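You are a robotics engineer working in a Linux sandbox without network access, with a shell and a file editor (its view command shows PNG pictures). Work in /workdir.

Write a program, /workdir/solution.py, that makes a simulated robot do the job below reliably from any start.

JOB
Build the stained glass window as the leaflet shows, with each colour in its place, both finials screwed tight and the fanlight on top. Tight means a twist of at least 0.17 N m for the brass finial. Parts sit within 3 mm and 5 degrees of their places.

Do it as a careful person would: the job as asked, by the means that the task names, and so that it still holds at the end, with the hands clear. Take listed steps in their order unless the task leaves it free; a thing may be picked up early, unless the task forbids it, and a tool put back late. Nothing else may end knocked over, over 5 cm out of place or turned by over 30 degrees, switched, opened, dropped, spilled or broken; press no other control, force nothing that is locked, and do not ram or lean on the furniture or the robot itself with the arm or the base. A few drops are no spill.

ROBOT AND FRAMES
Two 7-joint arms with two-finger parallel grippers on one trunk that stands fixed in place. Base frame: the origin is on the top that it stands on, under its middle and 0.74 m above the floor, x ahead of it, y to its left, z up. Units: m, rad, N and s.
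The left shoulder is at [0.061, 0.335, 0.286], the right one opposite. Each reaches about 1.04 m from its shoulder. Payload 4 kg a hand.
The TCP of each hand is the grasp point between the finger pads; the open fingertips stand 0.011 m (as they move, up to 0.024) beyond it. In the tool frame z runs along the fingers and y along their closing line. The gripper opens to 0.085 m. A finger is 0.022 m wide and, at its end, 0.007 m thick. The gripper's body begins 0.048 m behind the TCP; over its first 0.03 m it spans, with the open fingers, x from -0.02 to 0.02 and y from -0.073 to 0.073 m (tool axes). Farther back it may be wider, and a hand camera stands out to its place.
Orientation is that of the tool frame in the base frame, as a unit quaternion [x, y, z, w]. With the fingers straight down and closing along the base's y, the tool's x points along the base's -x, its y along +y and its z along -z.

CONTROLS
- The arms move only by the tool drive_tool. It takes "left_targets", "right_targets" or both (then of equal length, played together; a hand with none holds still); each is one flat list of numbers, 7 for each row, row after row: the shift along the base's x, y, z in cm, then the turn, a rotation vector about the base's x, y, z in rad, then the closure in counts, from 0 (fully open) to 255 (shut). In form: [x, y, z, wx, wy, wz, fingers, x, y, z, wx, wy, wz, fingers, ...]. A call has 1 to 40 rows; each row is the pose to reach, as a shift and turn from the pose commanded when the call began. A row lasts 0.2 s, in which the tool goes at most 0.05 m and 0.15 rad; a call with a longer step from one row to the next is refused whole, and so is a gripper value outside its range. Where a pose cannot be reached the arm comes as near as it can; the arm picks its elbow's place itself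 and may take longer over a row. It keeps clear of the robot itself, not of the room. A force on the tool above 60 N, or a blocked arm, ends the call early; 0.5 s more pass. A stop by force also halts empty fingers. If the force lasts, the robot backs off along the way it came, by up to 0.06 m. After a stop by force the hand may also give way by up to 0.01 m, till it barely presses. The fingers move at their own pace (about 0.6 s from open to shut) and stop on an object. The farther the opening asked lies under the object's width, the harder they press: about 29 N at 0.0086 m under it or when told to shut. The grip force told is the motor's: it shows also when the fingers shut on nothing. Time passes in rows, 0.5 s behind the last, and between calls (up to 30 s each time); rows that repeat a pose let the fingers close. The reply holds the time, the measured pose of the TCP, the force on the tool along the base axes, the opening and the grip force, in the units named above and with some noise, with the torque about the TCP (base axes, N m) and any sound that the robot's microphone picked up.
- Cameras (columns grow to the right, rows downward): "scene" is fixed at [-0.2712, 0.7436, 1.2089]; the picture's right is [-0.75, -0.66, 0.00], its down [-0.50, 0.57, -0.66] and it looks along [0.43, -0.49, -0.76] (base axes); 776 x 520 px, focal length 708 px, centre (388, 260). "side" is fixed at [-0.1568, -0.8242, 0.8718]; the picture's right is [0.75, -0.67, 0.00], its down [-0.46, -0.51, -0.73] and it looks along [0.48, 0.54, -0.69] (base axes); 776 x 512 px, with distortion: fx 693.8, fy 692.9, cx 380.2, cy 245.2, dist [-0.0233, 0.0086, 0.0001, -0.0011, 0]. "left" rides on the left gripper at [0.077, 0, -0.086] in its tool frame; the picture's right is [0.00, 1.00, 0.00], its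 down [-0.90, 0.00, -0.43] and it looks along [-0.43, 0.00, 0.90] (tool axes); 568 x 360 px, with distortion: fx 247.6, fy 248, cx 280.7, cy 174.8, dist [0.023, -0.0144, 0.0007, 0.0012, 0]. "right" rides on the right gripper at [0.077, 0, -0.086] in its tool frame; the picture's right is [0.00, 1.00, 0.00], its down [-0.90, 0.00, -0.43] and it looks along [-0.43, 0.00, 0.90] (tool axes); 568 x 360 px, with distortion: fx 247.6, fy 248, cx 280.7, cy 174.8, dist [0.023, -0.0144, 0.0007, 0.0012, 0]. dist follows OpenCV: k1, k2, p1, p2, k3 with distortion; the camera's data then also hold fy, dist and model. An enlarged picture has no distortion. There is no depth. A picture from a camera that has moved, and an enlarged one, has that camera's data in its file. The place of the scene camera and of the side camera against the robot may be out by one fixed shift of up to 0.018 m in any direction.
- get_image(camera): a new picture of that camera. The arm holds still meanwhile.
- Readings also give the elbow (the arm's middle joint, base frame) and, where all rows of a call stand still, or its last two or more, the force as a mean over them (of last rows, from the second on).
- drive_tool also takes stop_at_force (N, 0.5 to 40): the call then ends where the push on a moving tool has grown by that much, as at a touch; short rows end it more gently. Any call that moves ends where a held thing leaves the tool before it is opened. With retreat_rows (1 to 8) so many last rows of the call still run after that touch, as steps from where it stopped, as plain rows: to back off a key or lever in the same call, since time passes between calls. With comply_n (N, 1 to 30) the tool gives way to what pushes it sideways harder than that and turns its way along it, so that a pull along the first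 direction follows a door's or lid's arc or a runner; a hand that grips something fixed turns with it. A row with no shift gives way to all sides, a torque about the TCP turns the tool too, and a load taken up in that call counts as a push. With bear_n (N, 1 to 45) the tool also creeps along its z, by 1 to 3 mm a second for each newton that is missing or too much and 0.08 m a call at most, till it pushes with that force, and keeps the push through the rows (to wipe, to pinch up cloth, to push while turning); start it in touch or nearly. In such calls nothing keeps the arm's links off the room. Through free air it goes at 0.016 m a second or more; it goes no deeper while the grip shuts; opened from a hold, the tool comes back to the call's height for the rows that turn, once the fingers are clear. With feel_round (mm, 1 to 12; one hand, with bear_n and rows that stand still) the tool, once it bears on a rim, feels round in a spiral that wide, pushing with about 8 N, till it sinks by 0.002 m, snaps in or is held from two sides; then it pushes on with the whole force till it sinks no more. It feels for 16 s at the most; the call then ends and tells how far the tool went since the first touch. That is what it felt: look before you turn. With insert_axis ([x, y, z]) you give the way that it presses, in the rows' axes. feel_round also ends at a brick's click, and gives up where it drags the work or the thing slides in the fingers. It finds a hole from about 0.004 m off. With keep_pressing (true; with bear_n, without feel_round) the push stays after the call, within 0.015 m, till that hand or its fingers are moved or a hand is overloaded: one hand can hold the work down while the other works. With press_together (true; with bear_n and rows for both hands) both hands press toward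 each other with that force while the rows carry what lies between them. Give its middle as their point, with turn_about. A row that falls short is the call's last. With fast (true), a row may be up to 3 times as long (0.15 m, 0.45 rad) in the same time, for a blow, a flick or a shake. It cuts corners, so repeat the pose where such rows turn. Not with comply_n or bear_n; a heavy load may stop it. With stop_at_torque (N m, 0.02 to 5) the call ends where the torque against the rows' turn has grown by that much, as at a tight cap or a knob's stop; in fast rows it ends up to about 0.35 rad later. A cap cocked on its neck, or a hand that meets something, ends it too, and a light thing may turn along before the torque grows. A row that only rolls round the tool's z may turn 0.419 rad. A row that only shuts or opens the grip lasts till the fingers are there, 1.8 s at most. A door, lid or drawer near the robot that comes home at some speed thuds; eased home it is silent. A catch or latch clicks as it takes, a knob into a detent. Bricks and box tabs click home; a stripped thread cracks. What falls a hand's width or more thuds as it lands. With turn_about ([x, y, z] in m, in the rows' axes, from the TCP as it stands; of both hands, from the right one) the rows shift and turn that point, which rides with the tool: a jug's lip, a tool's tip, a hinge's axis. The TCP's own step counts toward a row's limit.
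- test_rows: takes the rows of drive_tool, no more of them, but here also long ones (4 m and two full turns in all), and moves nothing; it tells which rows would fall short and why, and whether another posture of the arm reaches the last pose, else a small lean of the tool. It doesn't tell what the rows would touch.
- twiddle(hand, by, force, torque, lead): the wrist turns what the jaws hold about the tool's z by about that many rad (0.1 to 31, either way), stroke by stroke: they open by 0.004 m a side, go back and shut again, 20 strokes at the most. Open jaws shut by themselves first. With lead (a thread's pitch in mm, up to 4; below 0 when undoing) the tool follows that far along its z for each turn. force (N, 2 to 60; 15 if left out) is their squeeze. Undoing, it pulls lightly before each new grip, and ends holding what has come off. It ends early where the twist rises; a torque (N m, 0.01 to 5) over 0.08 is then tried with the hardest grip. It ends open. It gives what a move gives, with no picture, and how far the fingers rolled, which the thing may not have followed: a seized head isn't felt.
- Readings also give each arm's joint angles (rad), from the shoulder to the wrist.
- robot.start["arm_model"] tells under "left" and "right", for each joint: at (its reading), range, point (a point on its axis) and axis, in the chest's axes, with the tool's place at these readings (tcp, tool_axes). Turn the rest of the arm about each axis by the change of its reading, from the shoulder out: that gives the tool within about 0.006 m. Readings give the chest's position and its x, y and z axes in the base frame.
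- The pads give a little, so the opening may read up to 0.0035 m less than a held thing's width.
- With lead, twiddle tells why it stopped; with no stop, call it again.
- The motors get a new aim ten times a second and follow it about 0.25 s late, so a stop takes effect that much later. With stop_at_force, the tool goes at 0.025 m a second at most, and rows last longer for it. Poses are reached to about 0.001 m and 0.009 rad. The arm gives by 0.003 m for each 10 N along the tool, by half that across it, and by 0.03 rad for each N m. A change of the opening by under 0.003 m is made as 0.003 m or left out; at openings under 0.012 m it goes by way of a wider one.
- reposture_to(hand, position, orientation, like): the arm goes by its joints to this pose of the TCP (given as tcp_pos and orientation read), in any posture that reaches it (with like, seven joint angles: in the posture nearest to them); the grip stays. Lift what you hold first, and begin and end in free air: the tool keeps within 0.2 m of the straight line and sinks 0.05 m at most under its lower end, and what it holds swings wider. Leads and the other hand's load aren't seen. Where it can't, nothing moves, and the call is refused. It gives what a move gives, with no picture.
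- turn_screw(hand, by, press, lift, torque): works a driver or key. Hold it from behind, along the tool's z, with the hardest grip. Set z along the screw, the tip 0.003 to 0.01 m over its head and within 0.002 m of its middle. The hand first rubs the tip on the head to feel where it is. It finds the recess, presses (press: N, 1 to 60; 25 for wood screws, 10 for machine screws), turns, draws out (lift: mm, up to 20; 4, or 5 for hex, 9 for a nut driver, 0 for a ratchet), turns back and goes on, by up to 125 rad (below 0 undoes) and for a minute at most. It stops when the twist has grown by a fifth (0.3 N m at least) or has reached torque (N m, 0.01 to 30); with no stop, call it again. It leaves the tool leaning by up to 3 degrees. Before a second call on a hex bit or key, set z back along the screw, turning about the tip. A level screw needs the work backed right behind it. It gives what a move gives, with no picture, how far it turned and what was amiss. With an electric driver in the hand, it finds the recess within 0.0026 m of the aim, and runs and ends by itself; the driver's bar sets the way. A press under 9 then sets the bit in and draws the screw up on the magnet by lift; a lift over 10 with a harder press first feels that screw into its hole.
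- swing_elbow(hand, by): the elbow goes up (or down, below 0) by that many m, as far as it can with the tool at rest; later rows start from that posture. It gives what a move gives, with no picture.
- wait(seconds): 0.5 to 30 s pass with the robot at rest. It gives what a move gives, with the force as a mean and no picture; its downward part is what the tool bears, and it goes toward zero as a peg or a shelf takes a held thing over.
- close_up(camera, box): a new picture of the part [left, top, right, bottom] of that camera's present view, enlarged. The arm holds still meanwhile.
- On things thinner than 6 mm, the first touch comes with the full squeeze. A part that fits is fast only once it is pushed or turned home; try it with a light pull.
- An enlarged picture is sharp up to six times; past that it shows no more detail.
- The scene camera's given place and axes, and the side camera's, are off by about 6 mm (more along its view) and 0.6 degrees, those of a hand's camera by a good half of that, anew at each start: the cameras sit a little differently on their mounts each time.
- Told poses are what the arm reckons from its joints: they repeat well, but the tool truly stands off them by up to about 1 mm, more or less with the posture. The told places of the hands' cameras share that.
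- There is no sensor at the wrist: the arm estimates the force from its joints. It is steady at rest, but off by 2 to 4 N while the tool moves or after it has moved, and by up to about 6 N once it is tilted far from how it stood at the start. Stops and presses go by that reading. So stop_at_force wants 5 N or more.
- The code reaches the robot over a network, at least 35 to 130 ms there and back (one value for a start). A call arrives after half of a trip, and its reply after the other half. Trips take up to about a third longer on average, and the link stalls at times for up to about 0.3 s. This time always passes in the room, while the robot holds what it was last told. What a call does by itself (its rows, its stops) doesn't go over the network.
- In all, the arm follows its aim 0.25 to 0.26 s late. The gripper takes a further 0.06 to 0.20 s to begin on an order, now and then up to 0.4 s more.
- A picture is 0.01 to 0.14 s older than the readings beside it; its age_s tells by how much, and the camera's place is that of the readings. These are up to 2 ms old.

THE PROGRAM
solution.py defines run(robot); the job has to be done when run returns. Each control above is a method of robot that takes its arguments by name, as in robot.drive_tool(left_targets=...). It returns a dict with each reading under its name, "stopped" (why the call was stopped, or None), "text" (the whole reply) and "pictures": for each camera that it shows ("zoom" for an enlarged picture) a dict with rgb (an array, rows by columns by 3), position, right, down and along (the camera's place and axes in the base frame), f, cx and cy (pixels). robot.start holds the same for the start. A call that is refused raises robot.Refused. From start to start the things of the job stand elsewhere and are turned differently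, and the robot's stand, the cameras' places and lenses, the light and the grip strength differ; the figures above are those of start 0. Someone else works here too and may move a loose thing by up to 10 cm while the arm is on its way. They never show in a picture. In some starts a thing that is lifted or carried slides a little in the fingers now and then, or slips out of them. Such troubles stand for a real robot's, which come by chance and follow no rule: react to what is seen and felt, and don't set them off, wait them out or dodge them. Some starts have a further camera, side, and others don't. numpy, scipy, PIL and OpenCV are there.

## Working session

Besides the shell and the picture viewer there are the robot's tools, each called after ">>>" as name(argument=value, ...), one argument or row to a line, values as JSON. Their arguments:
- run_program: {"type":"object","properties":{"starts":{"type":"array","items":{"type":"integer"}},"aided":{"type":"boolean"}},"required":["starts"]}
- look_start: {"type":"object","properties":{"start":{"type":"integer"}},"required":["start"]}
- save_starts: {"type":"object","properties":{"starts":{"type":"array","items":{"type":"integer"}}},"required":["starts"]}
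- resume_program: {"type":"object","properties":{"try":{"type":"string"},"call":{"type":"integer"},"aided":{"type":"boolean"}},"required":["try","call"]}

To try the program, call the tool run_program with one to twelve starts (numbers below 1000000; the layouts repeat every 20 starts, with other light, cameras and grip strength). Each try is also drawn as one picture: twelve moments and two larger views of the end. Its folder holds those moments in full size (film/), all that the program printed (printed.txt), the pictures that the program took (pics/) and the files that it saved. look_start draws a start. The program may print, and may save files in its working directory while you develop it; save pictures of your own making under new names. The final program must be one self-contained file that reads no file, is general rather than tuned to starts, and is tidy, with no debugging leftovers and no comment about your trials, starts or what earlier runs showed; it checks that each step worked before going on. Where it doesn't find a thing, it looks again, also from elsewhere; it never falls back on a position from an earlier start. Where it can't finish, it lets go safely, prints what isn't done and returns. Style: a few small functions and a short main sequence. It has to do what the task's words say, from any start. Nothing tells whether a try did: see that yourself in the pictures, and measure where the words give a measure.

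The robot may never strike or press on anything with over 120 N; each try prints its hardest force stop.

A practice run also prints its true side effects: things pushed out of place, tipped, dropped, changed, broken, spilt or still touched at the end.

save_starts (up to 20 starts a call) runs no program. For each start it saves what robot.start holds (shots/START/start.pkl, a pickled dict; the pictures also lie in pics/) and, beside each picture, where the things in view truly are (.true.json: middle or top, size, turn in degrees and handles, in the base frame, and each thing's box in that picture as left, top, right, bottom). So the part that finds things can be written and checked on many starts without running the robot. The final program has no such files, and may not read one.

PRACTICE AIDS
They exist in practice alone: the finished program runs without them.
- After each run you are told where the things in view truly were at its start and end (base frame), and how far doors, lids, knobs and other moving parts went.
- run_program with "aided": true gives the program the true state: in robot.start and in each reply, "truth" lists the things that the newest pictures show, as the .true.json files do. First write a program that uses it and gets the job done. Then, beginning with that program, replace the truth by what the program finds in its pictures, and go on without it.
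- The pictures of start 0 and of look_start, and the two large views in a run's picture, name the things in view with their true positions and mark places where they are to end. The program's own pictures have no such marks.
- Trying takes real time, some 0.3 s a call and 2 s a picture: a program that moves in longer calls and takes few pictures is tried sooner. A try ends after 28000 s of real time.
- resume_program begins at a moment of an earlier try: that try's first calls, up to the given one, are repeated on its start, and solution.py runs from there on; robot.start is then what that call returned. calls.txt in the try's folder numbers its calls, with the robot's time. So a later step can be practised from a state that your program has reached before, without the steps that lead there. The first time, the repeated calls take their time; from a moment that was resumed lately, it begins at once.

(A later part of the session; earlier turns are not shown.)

```bash
cd /workdir && cat src/5_bench.py src/6_plan.py
```

```text
# ---------------------------------------------------------------- the table

PATTERN = (("red", "blue", "blue", "red"), ("yellow", "green", "green", "yellow"), ("blue", "red", "red", "blue"))
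ROBOT = Shape(lathe((65, 0), (65, 700)), *[lathe(*rings, y=y) + (60, 0, 0) for y in (-335, 335)
                                           for rings in (((50, 0), (50, 200)), ((75, 200), (75, 360)))], spacing=12)
HOLDERS = {"bar": Shape(box(14, 14, (0, 22)), spacing=8), "pane": Shape(box(8, 40, (0, 18)), spacing=8),
           "fanlight": Shape(box(8, 70, (0, 16)), spacing=8)}


def places(frame):
    """The parts of the finished window, in the leaflet's order."""
    spots = [("bar", PITCH * k, 6, None) for k in (-1, 0, 1)]
    spots += [("pane", PITCH * (k - 1.5), SILL_TOP + 50 * row, colour)
              for row, panes in enumerate(PATTERN) for k, colour in enumerate(panes)]
    spots += [("rail", 0, POST_TOP, None), *[("finial", POST_Y * s, RAIL_TOP, None) for s in (-1, 1)],
              ("fanlight", 0, RAIL_TOP, None)]
    return [Part(kind, shift(0, y, z), frame, colour) for kind, y, z, colour in spots]


class Bench:
    """What is known of the table: the frame, the parts built in, the loose ones and the things around."""

    def __init__(self, robot):
        self.arms = [Arm(robot, name) for name in ("left", "right")]
        self.frame, self.leaflet = Part("frame", np.eye(4)), None
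        self.open_places, self.built, self.loose, self.tried = places(self.frame), [], [], []
        self.fixtures = [Part("robot", np.eye(4), shape=ROBOT), Part("slab", np.eye(4), self.frame)]

    def other(self, arm):
        return self.arms[arm is self.arms[0]]

    def in_sight(self, arm):
        """What may spoil an outline in an arm's pictures."""
        other = self.other(arm)
        return list(filter(None, [self.frame, self.leaflet, *self.built, *self.loose, other.held and hand_at(other.pose, other.width)]))

    def clear(self, arm, bodies, margin, apart_from=None):
        """Whether the bodies all keep a margin from the table and the things on it."""
        things = [thing for thing in self.in_sight(arm) + self.fixtures if thing is not apart_from]
        return all(body.bottom > min(margin, 0.5) and all(separation(body, thing) > margin for thing in things) for body in bodies)

    def accept(self, place):
        """Notes that a place is filled."""
        self.loose = [part for part in self.loose if part is not self.tried[-1].part]
        self.open_places.remove(place)
        self.built.append(place)
        self.tried.clear()

    def use(self, arm):
        """Makes an arm ready, and gets the other one out of the way unless it holds something out."""
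        if not self.other(arm).held:
            self.other(arm).park()
        arm.unwind()

    def routes(self, arm, start, goal, width, load=None):
        """The clear ways for a hand from one pose to another, the lowest first; load is a part and its pose in the hand."""
        def keeps(poses, margin):
            bodies = (body for pose in poses for body in [hand_at(pose, width)] + ([Part(load[0].kind, pose @ load[1])] if load else []))
            return self.clear(arm, bodies, margin, load and load[0])

        margins = [margin for margin in (20, 8, 3) if keeps((start, goal), margin + 2)][:2] or [-2]
        detours = (False, True) if min(-start[2, 2], -goal[2, 2]) < 0.95 else (False,)
        for margin, upright, height in itertools.product(margins, detours, [0, *np.arange(max(start[2, 3], goal[2, 3]), 470, 30)]):
            path = arm.way(start, goal, height, upright)
            if keeps([pose for a, b in zip([start] + path, path) for pose in between(a, b, 25, 0.2)], margin):
                yield path

    def go(self, arm, goal, *onward):
        """Takes a hand, with what it holds, to a pose from which it can reach onward; tells whether there is a way."""
        for path in self.routes(arm, arm.aim, goal, arm.width, arm.held and (arm.held, arm.held.local)):
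            if arm.reaches(*path, *onward):
                for pose in (pose for a, b in zip([arm.aim] + path, path) for pose in between(a, b, 200, 0.9)):
                    arm.follow(pose)
                    arm.raise_elbow()
                return True
        return False

    def travel(self, arm, goal, *onward):
        """Goes to a pose, if need be from a fresh posture."""
        arm.unwind()
        if not (self.go(arm, goal, *onward) or arm.park() and self.go(arm, goal, *onward)):
            raise Mishap(f"the {arm.name} arm has no clear way")


def sweep(arm, stray):
    """Pictures of an arm's half of the table, from places that stray from the usual ones by so many mm."""
    views, random = [], np.random.default_rng(stray)
    for k, y in enumerate(np.linspace(470 if arm.side > 0 else 570, 30, 9)):
        spot = np.array([(340, 220 if y < 230 else 150, 540)[k % 3], y * arm.side, 390]) + random.uniform(-1, 1, 3) * (stray, stray, 0)
        pose = hand_pose(spot, 180 - 90 * arm.side + random.uniform(-stray, stray) / 2, -15)
        if arm.reaches(pose):
            arm.follow(pose)
            views.append(arm.look())
    arm.park()
    return views


def line_up(arm, views):
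    """Shifts a hand's camera sideways until its open fingers show as each other's mirror image."""
    def shade(points):
        pixels = np.mean([view.project(carry(view.hand, points))[0] for view in views], axis=0, dtype=np.float32)
        return cv2.remap(ground, pixels[None], None, cv2.INTER_LINEAR)

    ground = np.max([view.rgb.mean(2, dtype=np.float32) for view in views], axis=0)
    ground, spots = np.minimum(ground, 0.8 * np.median(ground)), np.mgrid[11:12, 25:75:0.5, -8:12].reshape(3, -1).T
    off = min(np.arange(-10, 10, 0.2), key=lambda y: np.abs(shade(spots + (0, y, 0)) - shade(spots * (1, -1, 1) + (0, y, 0))).mean())
    arm.camera_error = arm.camera_error @ shift(x=-off)


def calibrate(arm, frame, views):
    """Looks at the empty frame from all round, which tells how the hand's camera really sits."""
    arm.follow(hand_pose(frame.pose[:3, 3] + (0, 100 * arm.side, 390), 180 - 90 * arm.side))
    for yaw, x, y in ((90, 100, -50), (90, -80, -50), (180, 40, 0), (270, -80, 50), (270, 100, 50)):
        arm.follow(hand_pose(frame.pose[:3, 3] + (x, y * arm.side, 290), 180 + (yaw - 180) * arm.side))
        views.append(arm.look())
    arm.park()
    own = [view for view in views if view.arm is arm]
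    for reach in (9, 5, 4):
        line_up(arm, own)
        quality = fit(frame, own, [], (5, 5, 0.1, 0.02, 0.02, 2), reach=reach, arm=arm)
    return quality


def find_frame(bench, views):
    """Finds the frame and the leaflet anew."""
    space = Space(views)
    poses = [frame.pose @ turn(z=180 * (frame.pose[0, 0] < 0)) for _ in range(3) for frame in space.candidates("frame", 2)]
    if not poses or best_fit(bench.frame, poses, views, bench.built, (5, 5, 0.1, 0.02, 0.02, 2), reach=12) < 0.2 or \
            not bench.built and min(calibrate(arm, bench.frame, views) for arm in bench.arms) < 0.6:
        raise Mishap("the frame is not found")
    space.explain(bench.frame)
    for drawings in space.candidates("drawings", 1):
        bench.leaflet = Part("leaflet", drawings.pose)


def sits(bench, place, views, needed):
    """Whether the views show a part sitting in a place, with the needed share of its outline."""
    seen = Part(place.kind, place.local, bench.frame)
    quality = fit(seen, views, [bench.frame, *bench.built], (0.5, 0.5, 3, 1, 1, 0.3), reach=4)
    off = seen.middle - place.middle
    return quality > needed and norm(off[:2]) < 3 and -6 < off[2] < 3      # it can't sit too low, but may seem to from above


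def survey(bench, stray):
    """Looks the table over and brings up to date where the loose parts are."""
    views = [view for arm in bench.arms for view in sweep(arm, stray)]
    if not bench.leaflet or fit(bench.frame, views, bench.built, (3, 3, 0.1, 0.02, 0.02, 1)) < 0.5:
        find_frame(bench, views)
    if bench.tried and bench.open_places[0].kind != "finial" and sits(bench, bench.open_places[0], views, 0.6):
        bench.accept(bench.open_places[0])
    known = [bench.frame, bench.leaflet, *bench.built]
    kept = [part for part in bench.loose if part.bearer is None and identify(part, views, known + bench.loose) > 0.6]
    wanted = Counter(place.kind for place in bench.open_places) - Counter(part.kind for part in kept)
    bench.loose = kept + find_parts(views, known + kept, wanted)
    for part in bench.loose:
        if part.kind == "pane":
            part.colour = glass_colour(part, views, bench.loose)
        if part.kind in HOLDERS and part.pose[2, 2] > 0.98 and part.bottom > 2 and not bench.built and part not in kept:
            bench.fixtures.append(Part("holder", shift(z=-part.pose[2, 3]) @ part.pose, shape=HOLDERS[part.kind]))


# ---------------------------------------------------------------- choosing a grip

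# contact: where the pads meet the part, as a tool frame in its axes; width: the part's there; opening: the fingers' beforehand
Grip = namedtuple("Grip", "contact width opening")
# hand: the pose that takes the part; held: the part's pose in that hand; goal: the pose that the part is brought to
Plan = namedtuple("Plan", "arm part grip hand held goal purpose")
HOVER = shift(z=-70)
ENTRY = {"bar": SILL_TOP, "pane": POST_TOP, "rail": 206, "finial": 204, "fanlight": 204}      # where a part meets its place


def grips(width, spots, leans, across=np.eye(4), slack=16):
    """Grips at (y, z) spots of a part, leaned about the closing line, which is the x axis of across."""
    return [Grip(shift(0, *spot) @ across @ turn(x=lean * sign) @ hand_pose((0, 0, 0), yaw), width, min(width + slack, 85))
            for lean in leans for spot in spots for sign in {1, -1 if lean else 1} for yaw in (90, 270)]


SIDEWAYS = (90, 70, 110)
BUILDING = {"bar": grips(18, [(0, 152)], (0, 15)), "pane": grips(6, [(0, 38)], (0, 15, 30, 45, 55)),
            "rail": grips(24, [(y, 15) for y in (0, 30, -30, 60, -60)], (0,)), "finial": grips(24, [(0, 18)], (0,)),
            "fanlight": grips(6, [(y, 68) for y in (0, 25, -25)], (0, 15), slack=40)}
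FALLEN = {"bar": [grip for across in (np.eye(4), turn(z=90)) for grip in grips(18, [(0, z) for z in (90, 65, 40, 125, 155)], SIDEWAYS, across)],
          "pane": grips(50, [(0, 13)], SIDEWAYS + (130, 145), turn(z=90)), "finial": grips(24, [(0, 18)], SIDEWAYS + (125, 135, 55, 150, 165)),
          "rail": [grip for a in (90, -90) for grip in grips(24, [(65, 12), (-65, 12)], (0, 20), turn(y=a))],
          "fanlight": [grip for a in (90, -90) for grip in grips(74, [(56, 37), (-56, 37)], (0, 25), turn(y=a))]}
RAISING = grips(24, [(0, 18)], (45, 35, 55))      # from these a lying finial can be stood up
LAID = {"finial": [shift(z=12) @ turn(x=-90), shift(z=12) @ turn(x=90), shift(z=25) @ turn(x=130)],
        "bar": [shift(y=-90 * way, z=9) @ turn(x=-90 * way) @ turn(z=roll) for way in (-1, 1) for roll in (0, 90)]}


def grasp(grip, depth=12.0):
    """A part's pose in a hand whose fingertips reach so far past the contact."""
    return inv(grip.contact @ shift(z=depth - fingertip(grip.width)))


def take(part, pose, grip, tilt):
    """The hand's pose for a grip, and the part's pose in that hand; None where the fingers can't get at it.

    On the table the fingers close along a line with the given tilt, and turn the part square to it.
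    """
    if part.kind == "fanlight" and part.bearer is None and pose[2, 2] > 0.97:      # the closing fingers stand it up
        pose = turned(pose, Rotation.align_vectors([(0, 0, 1)], [pose[:3, 2]])[0])
    contact, depth = pose @ grip.contact, 12.0
    if part.bearer is None:
        closing = contact[:3, 1]
        if abs(closing[2]) > 0.6 or contact[2, 2] > -0.5:
            return None
        contact = turned(contact, Rotation.align_vectors([closing * (1, 1, 0)], [closing])[0]) @ turn(x=tilt)
        room = contact[2, 3] - np.abs(contact[2, :2]) @ (11, grip.width / 2 + 10) - part.bottom - 1
        depth = min(depth, room / -contact[2, 2])
    return (contact @ shift(z=depth - fingertip(grip.width)), grasp(grip, depth)) if depth > 1 else None


def free_spots(bench, arm):
    """Places on the bare table beside the frame."""
    return [carry(bench.frame.pose, (x, y * arm.side, 0)) for x in (130, -120, 195) for y in (60, -30, 130)]


def release_pose(bench, arm, place, grip):
    """The lowest pose over its place to which a pane can be brought; from there it slides down its grooves."""
    for rise in range(0, int(POST_TOP - 20 - place.local[2, 3]), 5):
        if bench.clear(arm, [hand_at(place.pose @ shift(z=rise) @ inv(grasp(grip)), grip.opening)], 1):
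            return place.pose @ shift(z=rise)


def held_out(arm, grip, kind, meeting):
    """The pose in which one hand offers a part to the other, both leaning toward their own sides."""
    giving, taking = grip.contact[:3, 2], BUILDING[kind][0].contact[:3, 2]
    rotation = Rotation.align_vectors([(0, 0, -1), (0, -arm.side, 0)], [giving + taking, giving - taking])[0]
    return pose_of(meeting, rotation) @ shift(*-BUILDING[kind][0].contact[:3, 3])


def can_be_taken_over(bench, plan):
    """Whether the other hand can get at a part where it is held out."""
    taker, giving = bench.other(plan.arm), hand_at(plan.goal @ inv(plan.held), plan.grip.width)
    hands = ((plan.goal @ inv(grasp(grip)), grip.opening) for grip in BUILDING[plan.part.kind])
    return any(taker.may_reach(hand) and taker.may_reach(hand @ HOVER) and separation(hand_at(hand, width), giving) > 6 for hand, width in hands)


def to_build(bench, arm, place):
    """Grips that build a part in, each with the pose that the part is brought to."""
    if place.kind != "pane":
        return [(grip, place.pose, "build") for grip in BUILDING[place.kind]]
    found = [(grip, release_pose(bench, arm, place, grip), "build") for grip in BUILDING["pane"]]
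    return sorted((option for option in found if option[1] is not None), key=lambda option: option[1][2, 3])


def to_raise(bench, arm, place):
    """Grips by which a lying finial is stood up, or any other lying part is offered to the other hand."""
    if place.kind == "finial":
        return [(grip, shift(*spot) @ turn(z=yaw), "set down")
                for grip in RAISING for spot in free_spots(bench, arm) for yaw in (0, 90, 180, 270)]
    meetings = carry(bench.frame.pose, [(150, 0, 200), (150, 0, 300), (60, 0, 360)])
    return [(grip, held_out(arm, grip, place.kind, meeting), "hand over") for meeting in meetings for grip in FALLEN[place.kind]]


def to_move(bench, arm, place):
    """Grips by which a part that lies badly is laid on a free spot."""
    return [(grip, shift(*spot) @ turn(z=90 - 90 * arm.side) @ pose, "set down")
            for pose in LAID.get(place.kind, []) for grip in FALLEN[place.kind] for spot in free_spots(bench, arm)]


def plans(bench, place, parts):
    """The ways of bringing one of the parts nearer to a place, the most direct ones first."""
    arms = sorted((arm for arm in bench.arms if not arm.held), key=lambda arm: -arm.side * sum(part.middle[1] for part in parts))
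    stages = [(1, (0,), to_build), *itertools.product([None], ((0,), (20, -20)), (to_build, to_raise, to_move))]
    for (poses, tilts, options), arm in itertools.product(stages, arms):      # at first the part keeps the way that it faces
        for (grip, goal, purpose), part in itertools.product(options(bench, arm, place), parts):
            taken = filter(None, (take(part, pose, grip, tilt) for pose in twins(part, 30)[:poses] for tilt in tilts))
            yield from sorted((Plan(arm, part, grip, hand, held, goal, purpose) for hand, held in taken), key=effort)


def effort(plan):
    """A measure of how far a plan turns the hand, and how near it takes the wrist to its stops."""
    last = plan.goal @ inv(plan.held)
    return np.degrees(norm(gap(plan.hand, last)[1])) + sum(4 * max(abs(plan.arm.posture(pose)[2] - 175) - 100, 0) for pose in (plan.hand, last))


def feasible(bench, plan, margin):
    """Whether the hand has reach and room, with a margin where it takes the part, and also where it brings it."""
    arm, part, last, width = plan.arm, plan.part, plan.goal @ inv(plan.held), plan.grip.opening
    if not all(map(arm.may_reach, (plan.hand, plan.hand @ HOVER, last))):
        return False
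    taking = [hand_at(plan.hand @ shift(z=-back), width) for back in (0, 20, 45, 70)] + [hand_at(plan.hand, plan.grip.width)]
    if not bench.clear(arm, taking, margin, part) or separation(taking[0], part) < 1:
        return False
    if plan.purpose != "build" and not (bench.clear(arm, [hand_at(last, width), hand_at(last @ HOVER, width)], 15, part)
                                        and bench.clear(arm, [Part(part.kind, shift(z=5) @ plan.goal)], 25)):
        return False
    if plan.purpose == "hand over" and not can_be_taken_over(bench, plan):
        return False
    bench.use(arm)
    lifted, over = shift(z=40) @ plan.hand, shift(z=max(ENTRY[part.kind] - plan.goal[2, 3], 0) * (plan.purpose == "build") + 30) @ last
    coming = next(bench.routes(arm, arm.aim, plan.hand @ HOVER, width), None)
    going = coming and next(bench.routes(arm, lifted, over, plan.grip.width, None if part.bearer else (part, plan.held)), None)
    return bool(going) and arm.reaches(*coming, plan.hand, lifted, *going, last, last @ shift(z=-40))


def first_plan(bench, place, parts):
    """The best feasible plan.

    Failing that, the arms take a fresh posture; then a way that failed twice will do, and last a tight spot
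    in which the barely open fingers may brush something.
    """
    for failures, tight in ((1, False), (1, False), (99, False), (2, True)):
        for plan in plans(bench, place, parts):
            if tight:
                plan = plan._replace(grip=plan.grip._replace(opening=plan.grip.width + 8))
            alike = [old for old in bench.tried if norm(gap(old.hand, plan.hand)[0]) < 15 and angle(old.hand[:3, 2], plan.hand[:3, 2]) < 8]
            if len(alike) <= failures and feasible(bench, plan, -4 if tight else 1.5):
                return plan
        for arm in bench.arms:
            if not arm.held:
                arm.park()
    raise Mishap(f"no {place} is found within reach")
```

```bash
cd /workdir && cat src/7_act.py; cat exp/hooks.py exp/mix.py
```

```text
# ---------------------------------------------------------------- handling parts

ENGAGED = {"bar": 12, "pane": 15, "rail": 21, "finial": 2.5, "fanlight": 5}      # by how much a part has to go past its entry
# How freely a part's pose between the pads is fitted, in mm and degrees. The camera can't tell how low the fanlight hangs.
PLAY = {"bar": (0.5, 0.4, 6, 0.15, 0.2, 0.3), "pane": (0.5, 0.7, 6, 0.7, 0.3, 0.3), "finial": (0.3, 0.7, 6, 2, 0.3, 0.3),
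        "rail": (0.02, 0.02, 6, 0.02, 0.02, 0.02), "slot": (2, 4, 1, 0.02, 0.02, 0.02), "fanlight": (0.3, 1, 0.02, 0.02, 0.1, 0.1)}
# Where a part can be stood beside its place: how far across, how far toward the middle, and how high.
RIM = {"bar": (0, 18, SILL_TOP), "rail": (8, 0, 206), "finial": (0, 20, RAIL_TOP), "fanlight": (6, 0, 204)}
TIGHT = 0.25      # N m
NUDGES = [(0, 0), (0, 1), (0, -1), (-1, 0), (1, 0), (-1, 1), (-1, -1), (1, 1), (1, -1), (0, 2), (0, -2)]


def look_round(bench, plan):
    """Pictures of a part from both sides and from where the hand sets out to take it."""
    arm, hover, views = plan.arm, plan.hand @ HOVER, []
    arm.open(plan.grip.opening)
    out = max(carry(inv(hover) @ plan.part.pose, plan.part.shape.corners)[:, 0].max() - 55, 0)      # to see a long part's end
    beside = (hover @ shift(x, y, -z) for x, y in ((out, 90), (0, -90), (out, -90), (60 + out, 0), (-60, 0)) for z in (25, 80))
    beside = (pose for pose in beside if arm.may_reach(pose) and bench.clear(arm, [hand_at(pose, arm.width)], 12))
    for pose in beside:
        if len(views) < 2 and all(norm(view.told[:3, 3] - carry(pose, (77, 0, -86))) > 70 for view in views) and bench.go(arm, pose):
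            views.append(arm.look())
    bench.travel(arm, hover, plan.hand)
    return views + [arm.look()]


def inspect(bench, place, parts):
    """Picks out a part for a place and makes sure of where and what it is; returns the plan for it."""
    plan, views = first_plan(bench, place, parts), []
    part = plan.part
    try:
        for _ in range(3):
            views += look_round(bench, plan)
            quality = identify(part, views, bench.in_sight(plan.arm))
            if quality < 0.4:
                break
            before, plan = plan, first_plan(bench, place, [part])
            way, spin = gap(before.hand, plan.hand)
            if norm(way) < 10 and norm(spin) < 0.15:
                break
    finally:
        bench.tried.append(plan)
    if quality < 0.55:
        raise Mishap(f"the {part} is not where it was")
    if part.colour and glass_colour(part, views, bench.loose) not in (part.colour, None):
        raise Mishap(f"the {part} is of another colour")
    return plan


def release(arm):
    """Opens the fingers, at first just a little so that the part settles between them, and draws them back."""
    part, arm.held, width = arm.held, None, arm.width
    if part.bearer is arm:
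        part.put(part.pose, None)
    arm.open(width + 4)
    arm.open(width + 16)
    arm.move(arm.aim @ HOVER)


def get_round(arm, plan):
    """Brings the open fingers round a part; tells whether they got far enough."""
    def gets_to(goal):
        return not arm.feel(goal, 6) or norm(gap(arm.pose, goal)[0]) < 6

    if hand_at(plan.hand, plan.grip.width).bottom > plan.part.bottom + 2:
        return gets_to(plan.hand)
    if gets_to(shift(z=12) @ plan.hand) and arm.touch(shift(z=-8) @ plan.hand):      # feel for the ground
        arm.follow(shift(z=1 + fingertip(plan.grip.width) - fingertip(arm.width)) @ arm.aim)      # closing fingers reach farther
    contact = plan.hand @ plan.held @ plan.grip.contact
    return hand_at(arm.aim, plan.grip.width).bottom < contact[2, 3] + 0.5


def pick(bench, plan, lift):
    """Grips a part and lifts it by so much, or takes it over from the other hand; tells whether it did."""
    arm, part, width = plan.arm, plan.part, plan.grip.width
    arm.open(plan.grip.opening)
    bench.travel(arm, plan.hand @ HOVER, plan.hand)
    if not get_round(arm, plan):
        arm.follow(arm.aim @ HOVER)
        bench.tried.append(plan)
        return False
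    arm.open(0)
    if abs(arm.width - width) > 4.5:
        raise Mishap(f"the fingers missed the {part}")
    giver, off = part.bearer, carry(inv(plan.hand), arm.pose[:3, 3]) * (1, 0, 1)
    part.bearer, part.local, arm.held = arm, shift(*-off) @ plan.held, part
    part.home = None if giver else part.pose
    if giver:
        release(giver)
        giver.park()
    else:
        arm.follow(shift(z=lift) @ arm.aim)
    return True


def see_held(bench, arm, view):
    """Measures how a part sits in the hand, as it may have slid down in the fingers; tells whether it sits straight."""
    part, slot, height = arm.held, Part("slot", arm.held.local, arm), arm.held.middle[2]
    if part.kind == "rail" and fit(slot, [view], [], PLAY["slot"], reach=7) > 0.5:
        part.local = slot.local
    pads = carry(inv(part.local), (0, 0, fingertip(arm.width) - 12))
    poses = [shift(z=-slide) @ part.pose for slide in ((0,) if part.kind == "fanlight" else (0, 5, 10, 15))]
    quality = best_fit(part, poses, [view], bench.in_sight(arm), PLAY[part.kind], pivot=pads, reach=4)
    # A pane that slides far in a leaning grip turns as well, which doesn't show edge-on.
    return quality > 0.3 and not (part.kind == "pane" and arm.pose[2, 2] > -0.99 and height - part.middle[2] > 7)


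def set_down(bench, arm, goal):
    """Lowers the held part until it stands, and lets go."""
    bench.travel(arm, shift(z=40) @ goal @ inv(arm.held.local))
    arm.feel(shift(z=-4) @ goal @ inv(arm.held.local), 8)
    release(arm)


def look_at_window(bench, arm, hand, *onward):
    """Takes a picture from beside the window, abreast of a pose of the hand, and measures the frame in it."""
    aside = bench.frame.pose[:3, 0] * (-100 if bench.frame.pose[0, 3] > 330 else 100)
    try:
        bench.travel(arm, shift(*aside) @ hand, *onward)
    except Mishap:
        bench.travel(arm, shift(*-aside) @ hand, *onward)
    view = arm.look()
    if fit(bench.frame, [view], bench.in_sight(arm), (1.5, 0.3, 0.2, 0.02, 0.02, 0.2), reach=4) < 0.4:
        raise Mishap("the frame is not where it was")
    return view


def leaning(bench, place, view):
    """How far the mouth of a place is off, as the bars beside a pane lean or the rail sits with its play."""
    off, slot = np.zeros(3), Part("slot", shift(z=POST_TOP), bench.frame)
    if place.kind == "fanlight" and fit(slot, [view], [view.arm.held], (1, 1.5, 0.02, 0.02, 0.02, 0.3), reach=3) > 0.6:
        off = slot.local[:3, 3] * (1, 1, 0)
    for bar in bench.built:
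        if place.kind == "pane" and bar.kind == "bar" and abs(bar.local[1, 3] - place.local[1, 3]) < PITCH:
            seen = Part("bar", bar.local, bench.frame)
            fit(seen, [view], [thing for thing in bench.in_sight(view.arm) if thing is not bar],
                (0.1, 0.1, 0.1, 1, 1, 0.1), pivot=(0, 0, 15), reach=4)
            off += carry(seen.local - bar.local, (0, 0, 174)) * (0.5, 0.5, 0)
    return off


def sound(arm, rim):
    """Stands the held part on the rim of its place, where the hand should be at this pose, to tell how low it hangs."""
    arm.follow(shift(z=28) @ rim)
    if arm.feel(shift(z=-15) @ rim, 19):
        arm.held.put(shift(z=rim[2, 3] - 0.5 - arm.pose[2, 3]) @ arm.held.pose, arm)
    arm.follow(shift(z=18) @ arm.aim)


def lower_in(bench, arm, place, goal, nudge):
    """Measures, then feels the held part into its place; tells whether it went in."""
    def hand(x, y, z):
        return bench.frame.pose @ shift(x, place.local[1, 3] + y, z) @ inv(arm.held.local)

    entry, final = ENTRY[place.kind], (inv(bench.frame.pose) @ goal)[2, 3]
    view = look_at_window(bench, arm, hand(0, 0, entry + 30), hand(0, 0, entry + 30), hand(0, 0, final))
    if not see_held(bench, arm, view):
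        raise Mishap(f"the {place} sits askew in the fingers")
    x, y, _ = leaning(bench, place, view)
    if place.kind in RIM:
        across, inward, level = RIM[place.kind]
        sound(arm, hand(x + across, y - np.copysign(inward, place.local[1, 3]), level))
    else:
        arm.follow(hand(x, y, entry + 28))
    for dx, dy in np.array(NUDGES) * nudge:
        arm.follow(hand(x + dx, y + dy, entry + 8))
        if place.kind != "pane":
            arm.touch(hand(x + dx, y + dy, final - 12))
        elif not arm.touch(hand(x + dx, y + dy, max(final, entry - 30))):
            arm.touch(hand(0, 0, final))
        if (inv(bench.frame.pose) @ arm.held.pose)[2, 3] < entry - ENGAGED[place.kind]:
            return True
        arm.follow(shift(z=8) @ arm.aim)
    arm.follow(hand(x, y, entry + 30))
    return False


def screw_on(arm):
    """Turns the held finial down its stud; tells whether it came tight."""
    for _ in range(7):
        why = arm.twiddle(31, TIGHT)
        if "torque asked for" in why:
            arm.twiddle(0.7, TIGHT + 0.1)      # as firm as the pads allow, since the wrist's reading is coarse
            return True
        if "nothing" in why:
            break
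    return False


def is_filled(bench, arm, place):
    """Looks whether a part sits in a place."""
    hand = hand_pose(carry(bench.frame.pose, (0, place.local[1, 3], 320 if place.kind in ("finial", "fanlight") else 260)), 90)
    hand = min((hand, turned(hand, Rotation.from_euler("z", np.pi))), key=lambda pose: norm(gap(arm.aim, pose)[1]))
    return sits(bench, place, [look_at_window(bench, arm, hand)], 0.45)


def install(bench, plan, place):
    """Takes a part to its place and makes sure that it sits there."""
    arm = plan.arm
    on_stud = place.kind == "finial" and norm(plan.part.middle - place.middle) < 12
    if not pick(bench, plan, 0 if on_stud else 40):
        return
    if not on_stud and not any(lower_in(bench, arm, place, plan.goal, nudge) for nudge in (1.5, 2.2, 1.0)):
        raise Mishap(f"the {place} does not go in")
    fast = place.kind != "finial" or screw_on(arm)
    release(arm)
    if not (fast and is_filled(bench, arm, place)):
        raise Mishap(f"the {place} does not sit in its place")
    bench.accept(place)


def advance(bench, place):
    """One pick and place toward filling a place."""
    parts = [part for part in bench.loose if str(part) == str(place)]
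    parts = [part for part in parts if part.bearer or norm(part.middle - place.middle) < 12] or parts
    plan = inspect(bench, place, parts)
    if plan.purpose == "build":
        install(bench, plan, place)
    elif pick(bench, plan, 40):
        if plan.purpose == "set down":
            set_down(bench, plan.arm, plan.goal)
        else:
            bench.travel(plan.arm, plan.goal @ inv(plan.held))


def put_away(bench, arm):
    """Sets the held part back where it was taken from, else on a free spot, else straight down."""
    part = arm.held
    goals = [shift(*spot - (*part.middle[:2], part.bottom)) @ part.pose for spot in free_spots(bench, arm)]
    for goal in goals if part.home is None else [part.home] + goals:
        with contextlib.suppress(Mishap):
            return set_down(bench, arm, goal)
        if arm.width < 2:
            return None
    arm.touch(shift(z=-part.bottom - 4) @ arm.aim)
    return release(arm)


def let_go(bench):
    """Puts down whatever the hands hold, and takes them away."""
    for arm in sorted(bench.arms, key=lambda arm: bool(arm.held)):
        if arm.held and arm.width > 2:
            put_away(bench, arm)
        arm.held = None
        arm.open(max(arm.width, 22))
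        arm.park()
        arm.open(85)


def build(robot):
    bench, mishaps, stale = Bench(robot), 0, True
    while bench.open_places and mishaps < 25 and len(bench.tried) < 15:
        try:
            if stale:
                let_go(bench)
                survey(bench, 40 * bool(mishaps) + mishaps)
                stale = False
            else:
                advance(bench, bench.open_places[0])
        except (Mishap, robot.Refused) as mishap:
            print(mishap)
            stale, mishaps = True, mishaps + 1
    with contextlib.suppress(Mishap, robot.Refused):
        let_go(bench)
    print("Not done: " + ", ".join(map(str, bench.open_places)) if bench.open_places else "The window is built.")

# ======================= dev hooks =======================
import pickle, time, traceback
np.set_printoptions(precision=2, suppress=True, linewidth=200)
LOG, STATE = [], dict(tag="", truth=None, time=0, calls=0, bench=None, seen={})
def six(T): return np.r_[T[:3,3], Rotation.from_matrix(T[:3,:3]).as_rotvec(degrees=True)]
def say(*a): print("#%d t=%.0f" % (STATE["calls"], STATE["time"]), *a)
class Spy:
    def __init__(s, robot): s._r = robot; s.start = robot.start; s.Refused = robot.Refused
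    def __getattr__(s, name):
        f = getattr(s._r, name)
        def call(**kw):
            STATE["calls"] += 1
            try: r = f(**kw)
            except s.Refused as e:
                say("   REFUSED", name, str(e)[:200]); raise
            if "time" in r: STATE["time"] = r["time"]
            if r.get("truth"): STATE["truth"] = r["truth"]
            if name in ("swing_elbow", "reposture_to"):
                a = next(a for a in STATE["bench"].arms if a.name == kw["hand"])
                if name == "swing_elbow" or abs(a.joints[0]) > 2 or abs(a.joints[2]) > 1.5: say("    posture", name, a.name, np.array(a.joints), a.elbow, "->", np.array(r[a.name + "_joint angles"]), np.array(r[a.name + "_elbow"]) * 1000, "tcp moved", (np.array(r[a.name + "_tcp_pos"]) * 1000 - a.pose[:3, 3]).round(1))
            if name != "test_rows":
                extra = [l for l in r["text"].split("\n") if l.startswith("heard") or "out of reach" in l]
                if name == "twiddle": extra = [l for l in r["text"].split("\n") if "rolled" in l or "heard" in l] + [r[kw["hand"] + "_tcp_pos"].__repr__()]
                if r.get("stopped") or extra: say("   ", name, (r.get("stopped") or "")[:70], [e[:260] for e in extra])
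            elif "every row is in reach" not in r["text"]: say("    unreachable:", r["text"][:110].replace("\n", " "))
            return r
        return call
def scene(b): return [(p.kind, p.pose, p.colour, getattr(p.bearer, "name", None) or getattr(p.bearer, "kind", None), p.local) for p in [b.frame, b.leaflet, *b.built, *b.loose] if p] if b else []
OUT = open("log.pks", "wb")
def flush():
    if LOG and LOG[-1]: pickle.dump(LOG[-1], OUT); OUT.flush(); LOG[-1] = None
_view_init = View.__init__
def _logged(self, picture, arm):
    _view_init(self, picture, arm); self.index = len(LOG)
    flush()
    LOG.append(dict(tag=STATE["tag"], hand=arm.name, pose=arm.pose, width=arm.width, pic=picture, error=arm.camera_error, truth=STATE["truth"], call=STATE["calls"], time=STATE["time"], before=scene(STATE["bench"])))
View.__init__ = _logged
_bench_init = Bench.__init__
def _bi(self, robot): _bench_init(self, robot); STATE["bench"] = self
Bench.__init__ = _bi
def wrap(name, before=None, after=None, tag=False):
    f = globals()[name]
    def g(*a, **k):
        old = STATE["tag"]
        if tag: STATE["tag"] = name
        memo = before(*a, **k) if before else None
        try: r = f(*a, **k)
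        finally:
            STATE["tag"] = old
            if tag and LOG and LOG[-1]: LOG[-1].setdefault("after", scene(STATE["bench"]))
        if after: after(r, memo, *a, **k)
        return r
    globals()[name] = g
def true_off(part):
    c = [(norm(np.array(t["centre"]) * 1000 - part.middle), t) for t in STATE["truth"] or [] if part.kind in t["name"]]
    if not c: return ""
    d, t = min(c, key=lambda e: e[0])
    return "true-est %s tilt %s" % (np.array(t["centre"]) * 1000 - part.middle, t.get("tilt")) if d < 40 else "no truth near"
QUAL = []
wrap("fit", after=lambda r, m, part, *a, **k: QUAL.append(round(float(r), 2)))
wrap("identify", after=lambda r, m, p, *a: setattr(p, "quality", float(r)))
wrap("sits", after=lambda r, m, b, p, v, n: len(v) > 1 and say("sits in survey", p, r, QUAL[-1]))
wrap("sweep", tag=True); wrap("calibrate", tag=True, after=lambda r, m, arm, frame, v: say("calibrated", arm.name, round(r, 2), six(arm.camera_error), six(frame.pose)))
def _surveyed(r, m, b, stray):
    say("survey: frame", six(b.frame.pose)[[0, 1, 5]], "leaflet", six(b.leaflet.pose)[[0, 1, 5]], len(b.loose), "loose of", len(b.open_places), "pic", len(LOG) - 1)
    for p in b.loose:
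        if p.kind not in ("pane", "bar") or p.pose[2, 2] < .99 or getattr(p, "quality", 1) < .6: say("    ", p, p.middle.round(), "up", p.pose[:3, 2], round(getattr(p, "quality", 0), 2), true_off(p))
wrap("survey", after=_surveyed, tag=True)
wrap("advance", before=lambda b, place: say("==== place", place, place.local[1:3, 3]))
wrap("look_round", tag=True)
def _ident(r, m, part, views, others):
    if STATE["tag"] == "inspect":
        say("inspected", part, "q", round(r, 2), "moved", (part.middle - m[0]).round(1), "turned", round(angle(m[1][:3, 2], part.pose[:3, 2])), round(angle(m[1][:3, 0], part.pose[:3, 0])), "up", part.pose[:3, 2], true_off(part), "pics", views[0].index, views[-1].index)
        LOG[-1]["after"] = scene(STATE["bench"])
wrap("identify", before=lambda p, *a: (p.middle, p.pose), after=_ident)
wrap("inspect", tag=True)
wrap("pick", tag=True, before=lambda b, p, lift: say("pick", p.arm.name, p.part, p.part.middle.round(), p.purpose, "approach", p.hand[:3, 2], "cam", p.hand[:3, 0], "goal", p.goal[:3, 3].round()), after=lambda r, m, b, p, lift: say("picked w=%.1f" % p.arm.width, "off plan", (inv(p.held) @ p.part.local)[:3, 3]) if r else print("fingers blocked"))
wrap("look_at_window", before=lambda b, *a: b.frame.pose, after=lambda r, m, b, *a: say("   frame q", QUAL[-1], "moved", six(inv(m) @ b.frame.pose)[[0, 1, 2, 5]], "pic", r.index))
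wrap("see_held", before=lambda b, arm, v: arm.held.local, after=lambda r, m, b, arm, v: say("   held q", QUAL[-1], "moved", six(inv(m) @ arm.held.local), true_off(arm.held)))
wrap("leaning", after=lambda r, m, b, place, v: place.kind == "pane" and say("   lean", r[:2]))
wrap("lower_in", tag=True, after=lambda r, m, b, arm, place, *a: say("   in" if r else "   NOT IN", (inv(place.pose) @ arm.held.pose)[:3, 3]))
wrap("is_filled", tag=True, after=lambda r, m, b, arm, place: say("   filled" if r else "   NOT FILLED", "q", QUAL[-1], true_off(place)))
wrap("set_down", tag=True, before=lambda b, arm, goal: say("set down", arm.held, six(goal)))
wrap("sound", before=lambda arm, *a: arm.held.local, after=lambda r, m, arm, *a: say("   sounded", six(inv(m) @ arm.held.local)[:3]))
wrap("screw_on", after=lambda r, m, *a: say("   screwed", r))
def dump():
    flush(); print("peak MB", __import__("resource").getrusage(0).ru_maxrss // 1024, "cpu", round(time.process_time())); print("\n" * 3000)
class Enough(BaseException): pass
def _limit(b):
    STATE["n"] = STATE.get("n", 0) + 1
    if STATE["n"] > LIMIT: raise Enough
wrap("let_go", before=_limit)
def run(robot):
    t = time.time()
    try: build(Spy(robot))
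    except Enough: print("ENOUGH")
    except Exception: traceback.print_exc(file=__import__("sys").stdout)
    finally: print("real", round(time.time() - t)); dump()
LIMIT = 3
SIG = {3: [0.4593, 0.0213, 0.3645, 0.5229, -0.4934, 0.2881], 8: [0.4533, 0.0794, 0.3074, 0.5299, -0.4812, 0.2873], 5: [0.4566, 0.0515, 0.3643, 0.4543, -0.2987, 0.3228], 17: [0.4588, 0.0398, 0.3653, 0.4572, -0.3583, 0.2929], 9: [0.5435, 0.0061, 0.2894, 0.5049, -0.4498, 0.2736], 2: [0.5378, 0.0776, 0.3122, 0.379, -0.2605, 0.3465], 11: [0.3691, 0.0736, 0.3563, 0.4027, -0.3653, 0.2998], 13: [0.4599, 0.0005, 0.3643, 0.4377, -0.3226, 0.3169], 6: [0.541, 0.0521, 0.2983, 0.3858, -0.2519, 0.3588], 14: [0.4561, 0.0597, 0.3651, 0.5077, -0.3961, 0.257], 19: [0.4566, 0.0536, 0.3643, 0.3925, -0.3764, 0.35], 7: [0.4583, -0.0374, 0.3652, 0.4793, -0.439, 0.3248], 0: [0.5366, 0.0851, 0.306, 0.308, -0.7236, 0.264], 10: [0.4563, 0.0556, 0.3648, 0.4268, -0.338, 0.2957], 18: [0.4525, 0.081, 0.3542, 0.4563, -0.2966, 0.2706], 15: [0.5406, 0.0546, 0.303, 0.3707, -0.2718, 0.3554], 12: [0.54, 0.0641, 0.31, 0.397, -0.3714, 0.3364], 16: [0.452, 0.0817, 0.3415, 0.4473, -0.3088, 0.2758], 4: [0.459, 0.03, 0.3644, 0.5381, -0.407, 0.2942], 1: [0.4598, 0.0068, 0.3649, 0.46, -0.4017, 0.3641]}
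LIMIT, MODE, DROPS = 12, {}, Counter()
_run = run
def run(robot):
    here = np.r_[robot.start["left_tcp_pos"], robot.start["right_tcp_pos"]]
    MODE.update(next((MODES[k] for k in SIG if k in MODES and norm(here - SIG[k]) < 0.002), MODES.get("*", {})))
    _run(robot)
_see = see_held
def see_held(bench, arm, view):
    kind = arm.held.kind
    DROPS[kind] += 1
    if DROPS[kind] in MODE.get("drop", {}).get(kind, ()):
        say("DROPPING", kind); print("dropped on purpose")
        arm.robot.drive_tool(**{arm.name + "_targets": [0, 0, 0, 0, 0, 0, 150] * 2})
        arm.open(0); arm.move(shift(z=5) @ arm.aim)
    return _see(bench, arm, view)
_advance = advance
def advance(bench, place):
    fallen = any(p.kind == "pane" and p.pose[2, 2] < 0.9 for p in bench.loose)
    if place.kind in MODE.get("skip", ()) and (place.kind != "pane" or len(bench.built) >= 3 + MODE.get("panes", 0) and not fallen):
        bench.open_places[:] = [p for p in bench.open_places if p.kind != place.kind]
        return
    _advance(bench, place)
def _torque(r, m, arm):
    if not (r and MODE.get("torque")): return
    arm.open(0)
    base = arm.pose
    for a in (0, .01, .02, .03, .045, .06, .09, .12, 0.1):
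        goal = base @ turn(z=np.degrees(a))
        rep = arm.read(arm.robot.drive_tool(**arm.rows([goal] * 4))); arm.aim = goal
        say("    torque test", a, "turned %.3f" % np.radians(six(inv(base) @ arm.pose)[5]), rep[arm.name + "_ft_torque"])
wrap("screw_on", after=_torque)
_advance2, NADV = advance, [0]
def advance(bench, place):
    NADV[0] += 1
    what = MODE.get("fool", {}).get(NADV[0])
    if what:
        say("FOOLING", what); print("fooled on purpose")
        for p in ([bench.frame] if what[0] == "frame" else [p for p in bench.loose if p.kind == what[0]]):
            p.local = shift(*what[1:3]) @ p.local @ turn(z=what[3])
    _advance2(bench, place)
_pick, NPICK = pick, Counter()
def pick(bench, plan, lift):
    r = _pick(bench, plan, lift)
    arm, kind = plan.arm, plan.part.kind
    if r and plan.purpose == "build" and plan.part.home is not None:
        NPICK[kind] += 1
        off = MODE.get("tip", {}).get((kind, NPICK[kind]))
        if off:
            say("TIPPING", kind); print("dropped on purpose")
            arm.move(shift(*off) @ arm.aim)
            arm.robot.drive_tool(**{arm.name + "_targets": [0, 0, 0, 0, 0, 0, 150] * 2})
            arm.open(0); arm.move(shift(z=5) @ arm.aim)
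    return r
```

```bash
cd /workdir && cat tmp/t65.py; echo ------; cat tmp/t63.py; echo ------; cat dev.py; echo -----; cat see.py; cat sm pr py; cat tmp/t47.py; cat tmp/ed.py
```

```text
from dev import *
import os
yaw=lambda T:np.degrees(np.arctan2(T[1,0],T[0,0]))
S=[];I=[];PS=[];PI=[]
for d in sorted(glob.glob('runs/02[5789]_*')+glob.glob('runs/031_*')):
    L=readlog(os.path.basename(d)); e=next(e for e in L if e['tag']=='look_round')
    bars=[p for k,p,*_ in e['before'] if k=='bar']; c=np.array([p[:2,3] for p in bars]); v=np.linalg.svd(c-c.mean(0))[2][0]; v*=np.sign(v[1]); row=np.degrees(np.arctan2(-v[0],v[1]))
    s=[yaw(p)-row for p in bars]; S+=s
    ins=[]
    for f in L:
        if f['tag']=='look_round' and 'after' in f:
            tip=carry(f['pose'],(0,0,82))
            for k,p,*_ in f['after']:
                if k=='bar' and p[2,2]>.98 and p[1,3]>190 and norm(p[:2,3]-tip[:2])<10: ins.append(yaw(p)-row)
                if k=='pane' and p[2,2]>.98 and p[1,3]<-250 and norm(p[:2,3]-tip[:2])<20: PI.append(yaw(p))
    PS+=[yaw(p) for k,p,*_ in e['before'] if k=='pane']
    I+=ins; print(d[5:],round(row,1),np.round(s,1),np.round(ins,1))
for n,x in (('survey',S),('inspect',I),('pane survey',PS),('pane inspect',PI)): print(n,np.std(x).round(2),np.percentile(np.abs(x),[50,90,99,100]))
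------
from dev import *
V,A=runviews('031_start67')
views=V[:28]
for a in A.values(): a.camera_error=next(v for v in V[28:] if v.arm is a).entry['error']
b=bench_of(V[28].entry,'before')
sp=Space(views[:18]); sp.explain(b.frame)
C=list(sp.candidates('drawings',4))
for d in C: print(six(d.pose))
ims=[]
for i in (0,2,3,9,11,12):
    v=views[i]; im=overlay(v,[],k=1,text=str(i))
    for d,c in zip(C,((0,0,255),(0,255,0),(255,0,0),(0,255,255))):
        cs,_=cv2.findContours(v.draw(d.solids()),cv2.RETR_LIST,cv2.CHAIN_APPROX_SIMPLE); cv2.drawContours(im,cs,-1,c,1)
    ims.append(im)
sheet(ims,2)
------
# offline helpers
import pickle,glob,numpy as np,cv2,types
np.set_printoptions(precision=2,suppress=True,linewidth=200)
src=''.join(open(f).read() for f in sorted(glob.glob('/workdir/src/*.py')))
exec(compile(src,'sol','exec'))
class FakeArm:
    def __init__(s,name): s.name=name; s.camera_error=np.eye(4)
def oldviews(run,arms=None):
    arms=arms or {n:FakeArm(n) for n in('left','right')}; V=[]
    for e in pickle.load(open(f'/workdir/runs/{run}/log.pkl','rb')):
        if e.get('hand') not in arms or 'pic' not in e: V.append(None); continue
        a=arms[e['hand']]
        if 'pose' in e: a.pose=e['pose']; a.width=e['width']
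        else: a.pose=pose_of(e['p']*1000,Rotation.from_matrix(e['R'])); a.width=e['w']*1000
        v=View(e['pic'],a); v.tag=e['tag']; v.entry=e; v.tool=a.pose; V.append(v)
    return V,arms
def overlay(v,parts,others=None,k=2,crop=None,mask=True,text=''):
    im=(255*(np.clip(v.rgb[:,:,::-1],0,255)/255.)**0.7).astype(np.uint8)
    im=cv2.resize(im,None,fx=k,fy=k,interpolation=cv2.INTER_CUBIC)
    if mask:
        cs,_=cv2.findContours(cv2.resize(v.masked,None,fx=k,fy=k,interpolation=cv2.INTER_NEAREST),cv2.RETR_LIST,cv2.CHAIN_APPROX_SIMPLE); cv2.drawContours(im,cs,-1,(255,128,0),1)
    for p in parts:
        off,pts,_,sc=misfits(v,p,v.hidden(p,parts if others is None else others),1.5)
        if not len(pts): continue
        for (x,y),o,s in zip(v.project(pts)[0],off,sc):
            cv2.circle(im,(int(((x+.5)*k-.5)*8),int(((y+.5)*k-.5)*8)),8,(0,255,0) if abs(o)<.5+.7/s else (255,0,255),-1,cv2.LINE_AA,3)
    if crop is not None:
        c=(v.project(carry(crop.pose,crop.shape.corners))[0]+.5)*k; lo=np.maximum(c.min(0)-20,0).astype(int); hi=np.maximum(c.max(0)+20,lo+5).astype(int)
        im=im[lo[1]:hi[1],lo[0]:hi[0]].copy()
    if text and im.size: cv2.putText(im,text,(4,14),0,.5,(0,255,255),1)
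    return im
def sheet(ims,cols,out='/workdir/tmp/a.png',size=None):
    ims=[i for i in ims if i.size]
    if size: ims=[cv2.resize(i,None,fx=min(size[0]/i.shape[1],size[1]/i.shape[0]),fy=min(size[0]/i.shape[1],size[1]/i.shape[0]),interpolation=cv2.INTER_AREA) for i in ims]
    H=max(i.shape[0] for i in ims);W=max(i.shape[1] for i in ims)
    M=np.zeros(((len(ims)+cols-1)//cols*H,cols*W,3),np.uint8)
    for n,i in enumerate(ims): M[n//cols*H:n//cols*H+i.shape[0],n%cols*W:n%cols*W+i.shape[1]]=i
    cv2.imwrite(out,M)
def six(T): return np.r_[T[:3,3],Rotation.from_matrix(T[:3,:3]).as_rotvec(degrees=True)]
def load(run):
    V,A=oldviews(run); P,E=pickle.load(open(f'/workdir/runs/{run}/found.pkl','rb'))
    for n in A: A[n].camera_error=E[n]
    return [v for v in V if v],A,[Part(k,p) for k,p in P]
def readlog(run):
    f=open(sorted(glob.glob(f'/workdir/runs/{run}/log.pk?')+glob.glob(f'/workdir/runs/{run}_*/log.pk?'))[0],'rb'); L=[]
    if f.name.endswith('pkl'): return pickle.load(f)
    while True:
        try: L.append(pickle.load(f))
        except Exception: return L
def runviews(run):
    L=readlog(run); V=[]; arms={n:FakeArm(n) for n in('left','right')}
    for e in L:
        a=arms[e['hand']]; a.pose=e['pose']; a.width=e['width']; a.camera_error=e['error']
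        v=View(e['pic'],a); v.tag=e['tag']; v.entry=e; v.tool=a.pose; v.index=len(V); V.append(v)
    return V,arms
def scene_of(v,key='after'):
    s=v.entry.get(key) or v.entry['before']
    return [Part(k,p,None,c) for k,p,c,b,l in s]
def load2(run):
    V,A=runviews(run); P,E=pickle.load(open(glob.glob(f'/workdir/runs/{run}*')[0]+'/found.pkl','rb'))
    for n in A: A[n].camera_error=E[n]
    return V,A,[Part(k,p) for k,p in P]
class FakeRobot:
    class Refused(Exception): pass
    start={f'{n}_{k}':v for n in('left','right') for k,v in dict(tcp_pos=[.3,.62*(1 if n=='left' else -1),.43],orientation=[1,0,0,0],grip_width=.085,elbow=[0,0,.7],**{'joint angles':[0]*7}).items()}
    def test_rows(s,**k): return dict(text='every row is in reach')
def bench_of(entry,key='before',filled=None):
    b=Bench(FakeRobot()); S=entry[key]
    b.frame.local=S[0][1]; b.leaflet=Part('leaflet',S[1][1])
    for k,p,c,bearer,l in S[2:]:
        if bearer=='frame': b.built.append(Part(k,l,b.frame,c))
        else: b.loose.append(Part(k,p,None,c))
    for a in b.arms:
        a.rest=hand_pose((300,620*a.side,430),180); a.pose=a.aim=a.rest; a.park=lambda:True
        if a.name==entry['hand']: a.pose=a.aim=entry['pose']; a.width=entry['width']
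    return b
-----
# see.py RUN idx... [k=2] [cols=2] [kind=rail]
import sys
from dev import *
opt=dict(a.split('=') for a in sys.argv[2:] if '=' in a)
V,A=runviews(sys.argv[1]); ims=[]
for a in sys.argv[2:]:
    if '=' in a: continue
    v=V[int(a)]; w=next((u for u in V[int(a):] if 'after' in u.entry),v)
    P=scene_of(w if opt.get('when','after')=='after' else v,opt.get('when','after'))
    P=[p for p in P if p.kind!='leaflet']
    crop=None
    if 'kind' in opt:
        c=[p for p in P if p.kind==opt['kind']]; crop=min(c,key=lambda p:norm(p.middle-v.tool[:3,3]))
    ims.append(overlay(v,P if opt.get('draw','1')=='1' else [],k=float(opt.get('k',1.5)),crop=crop,text=f'{a} {v.tag} {v.arm.name}'))
sheet(ims,int(opt.get('cols',2)))
#!/usr/bin/env python3
# sm RUN [context]: compact summary of runs
import sys,glob,re
n=int(sys.argv[2]) if len(sys.argv)>2 else 2
for d in sorted(glob.glob(f'/workdir/runs/{sys.argv[1]}*'),key=lambda d:(d.split('_')[0],int(d.split('start')[-1].split('_')[0]))):
    L=[l.rstrip() for l in open(d+'/printed.txt') if l.strip()]
    said={};seq=[];out=[];last=0;keep=[]
    for l in L:
        m=re.match(r'#(\d+) t=(\d+) +(.*)',l)
        if not m:
            if l.startswith(('real','peak')): seq.append(l.replace('peak MB','MB')); continue
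            if l.startswith('The window'): seq.append('BUILT'); continue
            said[l]=said.get(l,0)+1
            if said[l]>2: keep=[]; seq.append('!'); continue
            out+=['      '+k[:175] for k in keep[-n:] if n]+['   !! '+l[:200]]; keep=[]; seq.append('!'); continue
        c,t,s=int(m[1]),m[2],m[3]
        if not re.match(r'frame q|unreachable|posture|drive_tool stopped in row \d+ \(\w+ hand\): the force|twiddle  ',s): keep.append(re.sub(' +',' ',l))
        if s.startswith('held q'):
            last=c; v=[float(x) for x in re.search(r'\[(.*?)\]',s)[1].split()]
            if abs(v[2])>4: seq.append('s%.0f'%-v[2])
        if s.startswith('sounded'): last=c; seq.append('snd'+re.search(r'\[(.*?)\]',s)[1].split()[2])
        if s.startswith('pick '): kind=re.search('bar|pane|rail|finial|fanlight',s)[0][:2]; seq+=[kind+':'+p for p in('set down','hand over') if p in s]
        if s.startswith('in '): k=(c-last-2)//3; seq.append(kind+(str(k) if k>0 else ''))
        if s.startswith('NOT IN'): seq.append(kind+'X')
    print(d.split('/')[-1],'t='+t,' '.join(seq)); 
    for o in out: print(o)
#!/bin/bash
# pr RUN [grep -v pattern]
for d in /workdir/runs/$1*; do echo "--- $d"; grep -v '^$' $d/printed.txt | grep -v "${2:-^$}" | cut -c1-${W:-200}; done
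#!/bin/bash
cd /workdir; rm -f tmp/a.png; OMP_NUM_THREADS=1 OPENBLAS_NUM_THREADS=1 PYTHONPATH=/workdir:$PYTHONPATH exec python3 "$@"
import sys,time
from dev import *
run,i,key,kind=sys.argv[1:5]
L=readlog(run); e=L[int(i)]; b=bench_of(e,key)
for a in b.arms: a.pose=a.aim=a.rest
parts=[p for p in b.loose if p.kind==kind and (kind not in('pane','bar') or p.pose[2,2]<.9)]
place=[p for p in b.open_places if p.kind==kind][-1]; part=parts[0]; straighten(part)
t=time.time()
p=first_plan(b,place,[part]); print(p.arm.name,p.purpose,p.grip.opening,p.hand[:3,:3].T,time.time()-t)
def sub(f, a, b):
    f='/workdir/'+f; s=open(f).read(); assert s.count(a)==1, (f,a,s.count(a)); open(f,'w').write(s.replace(a,b))
```

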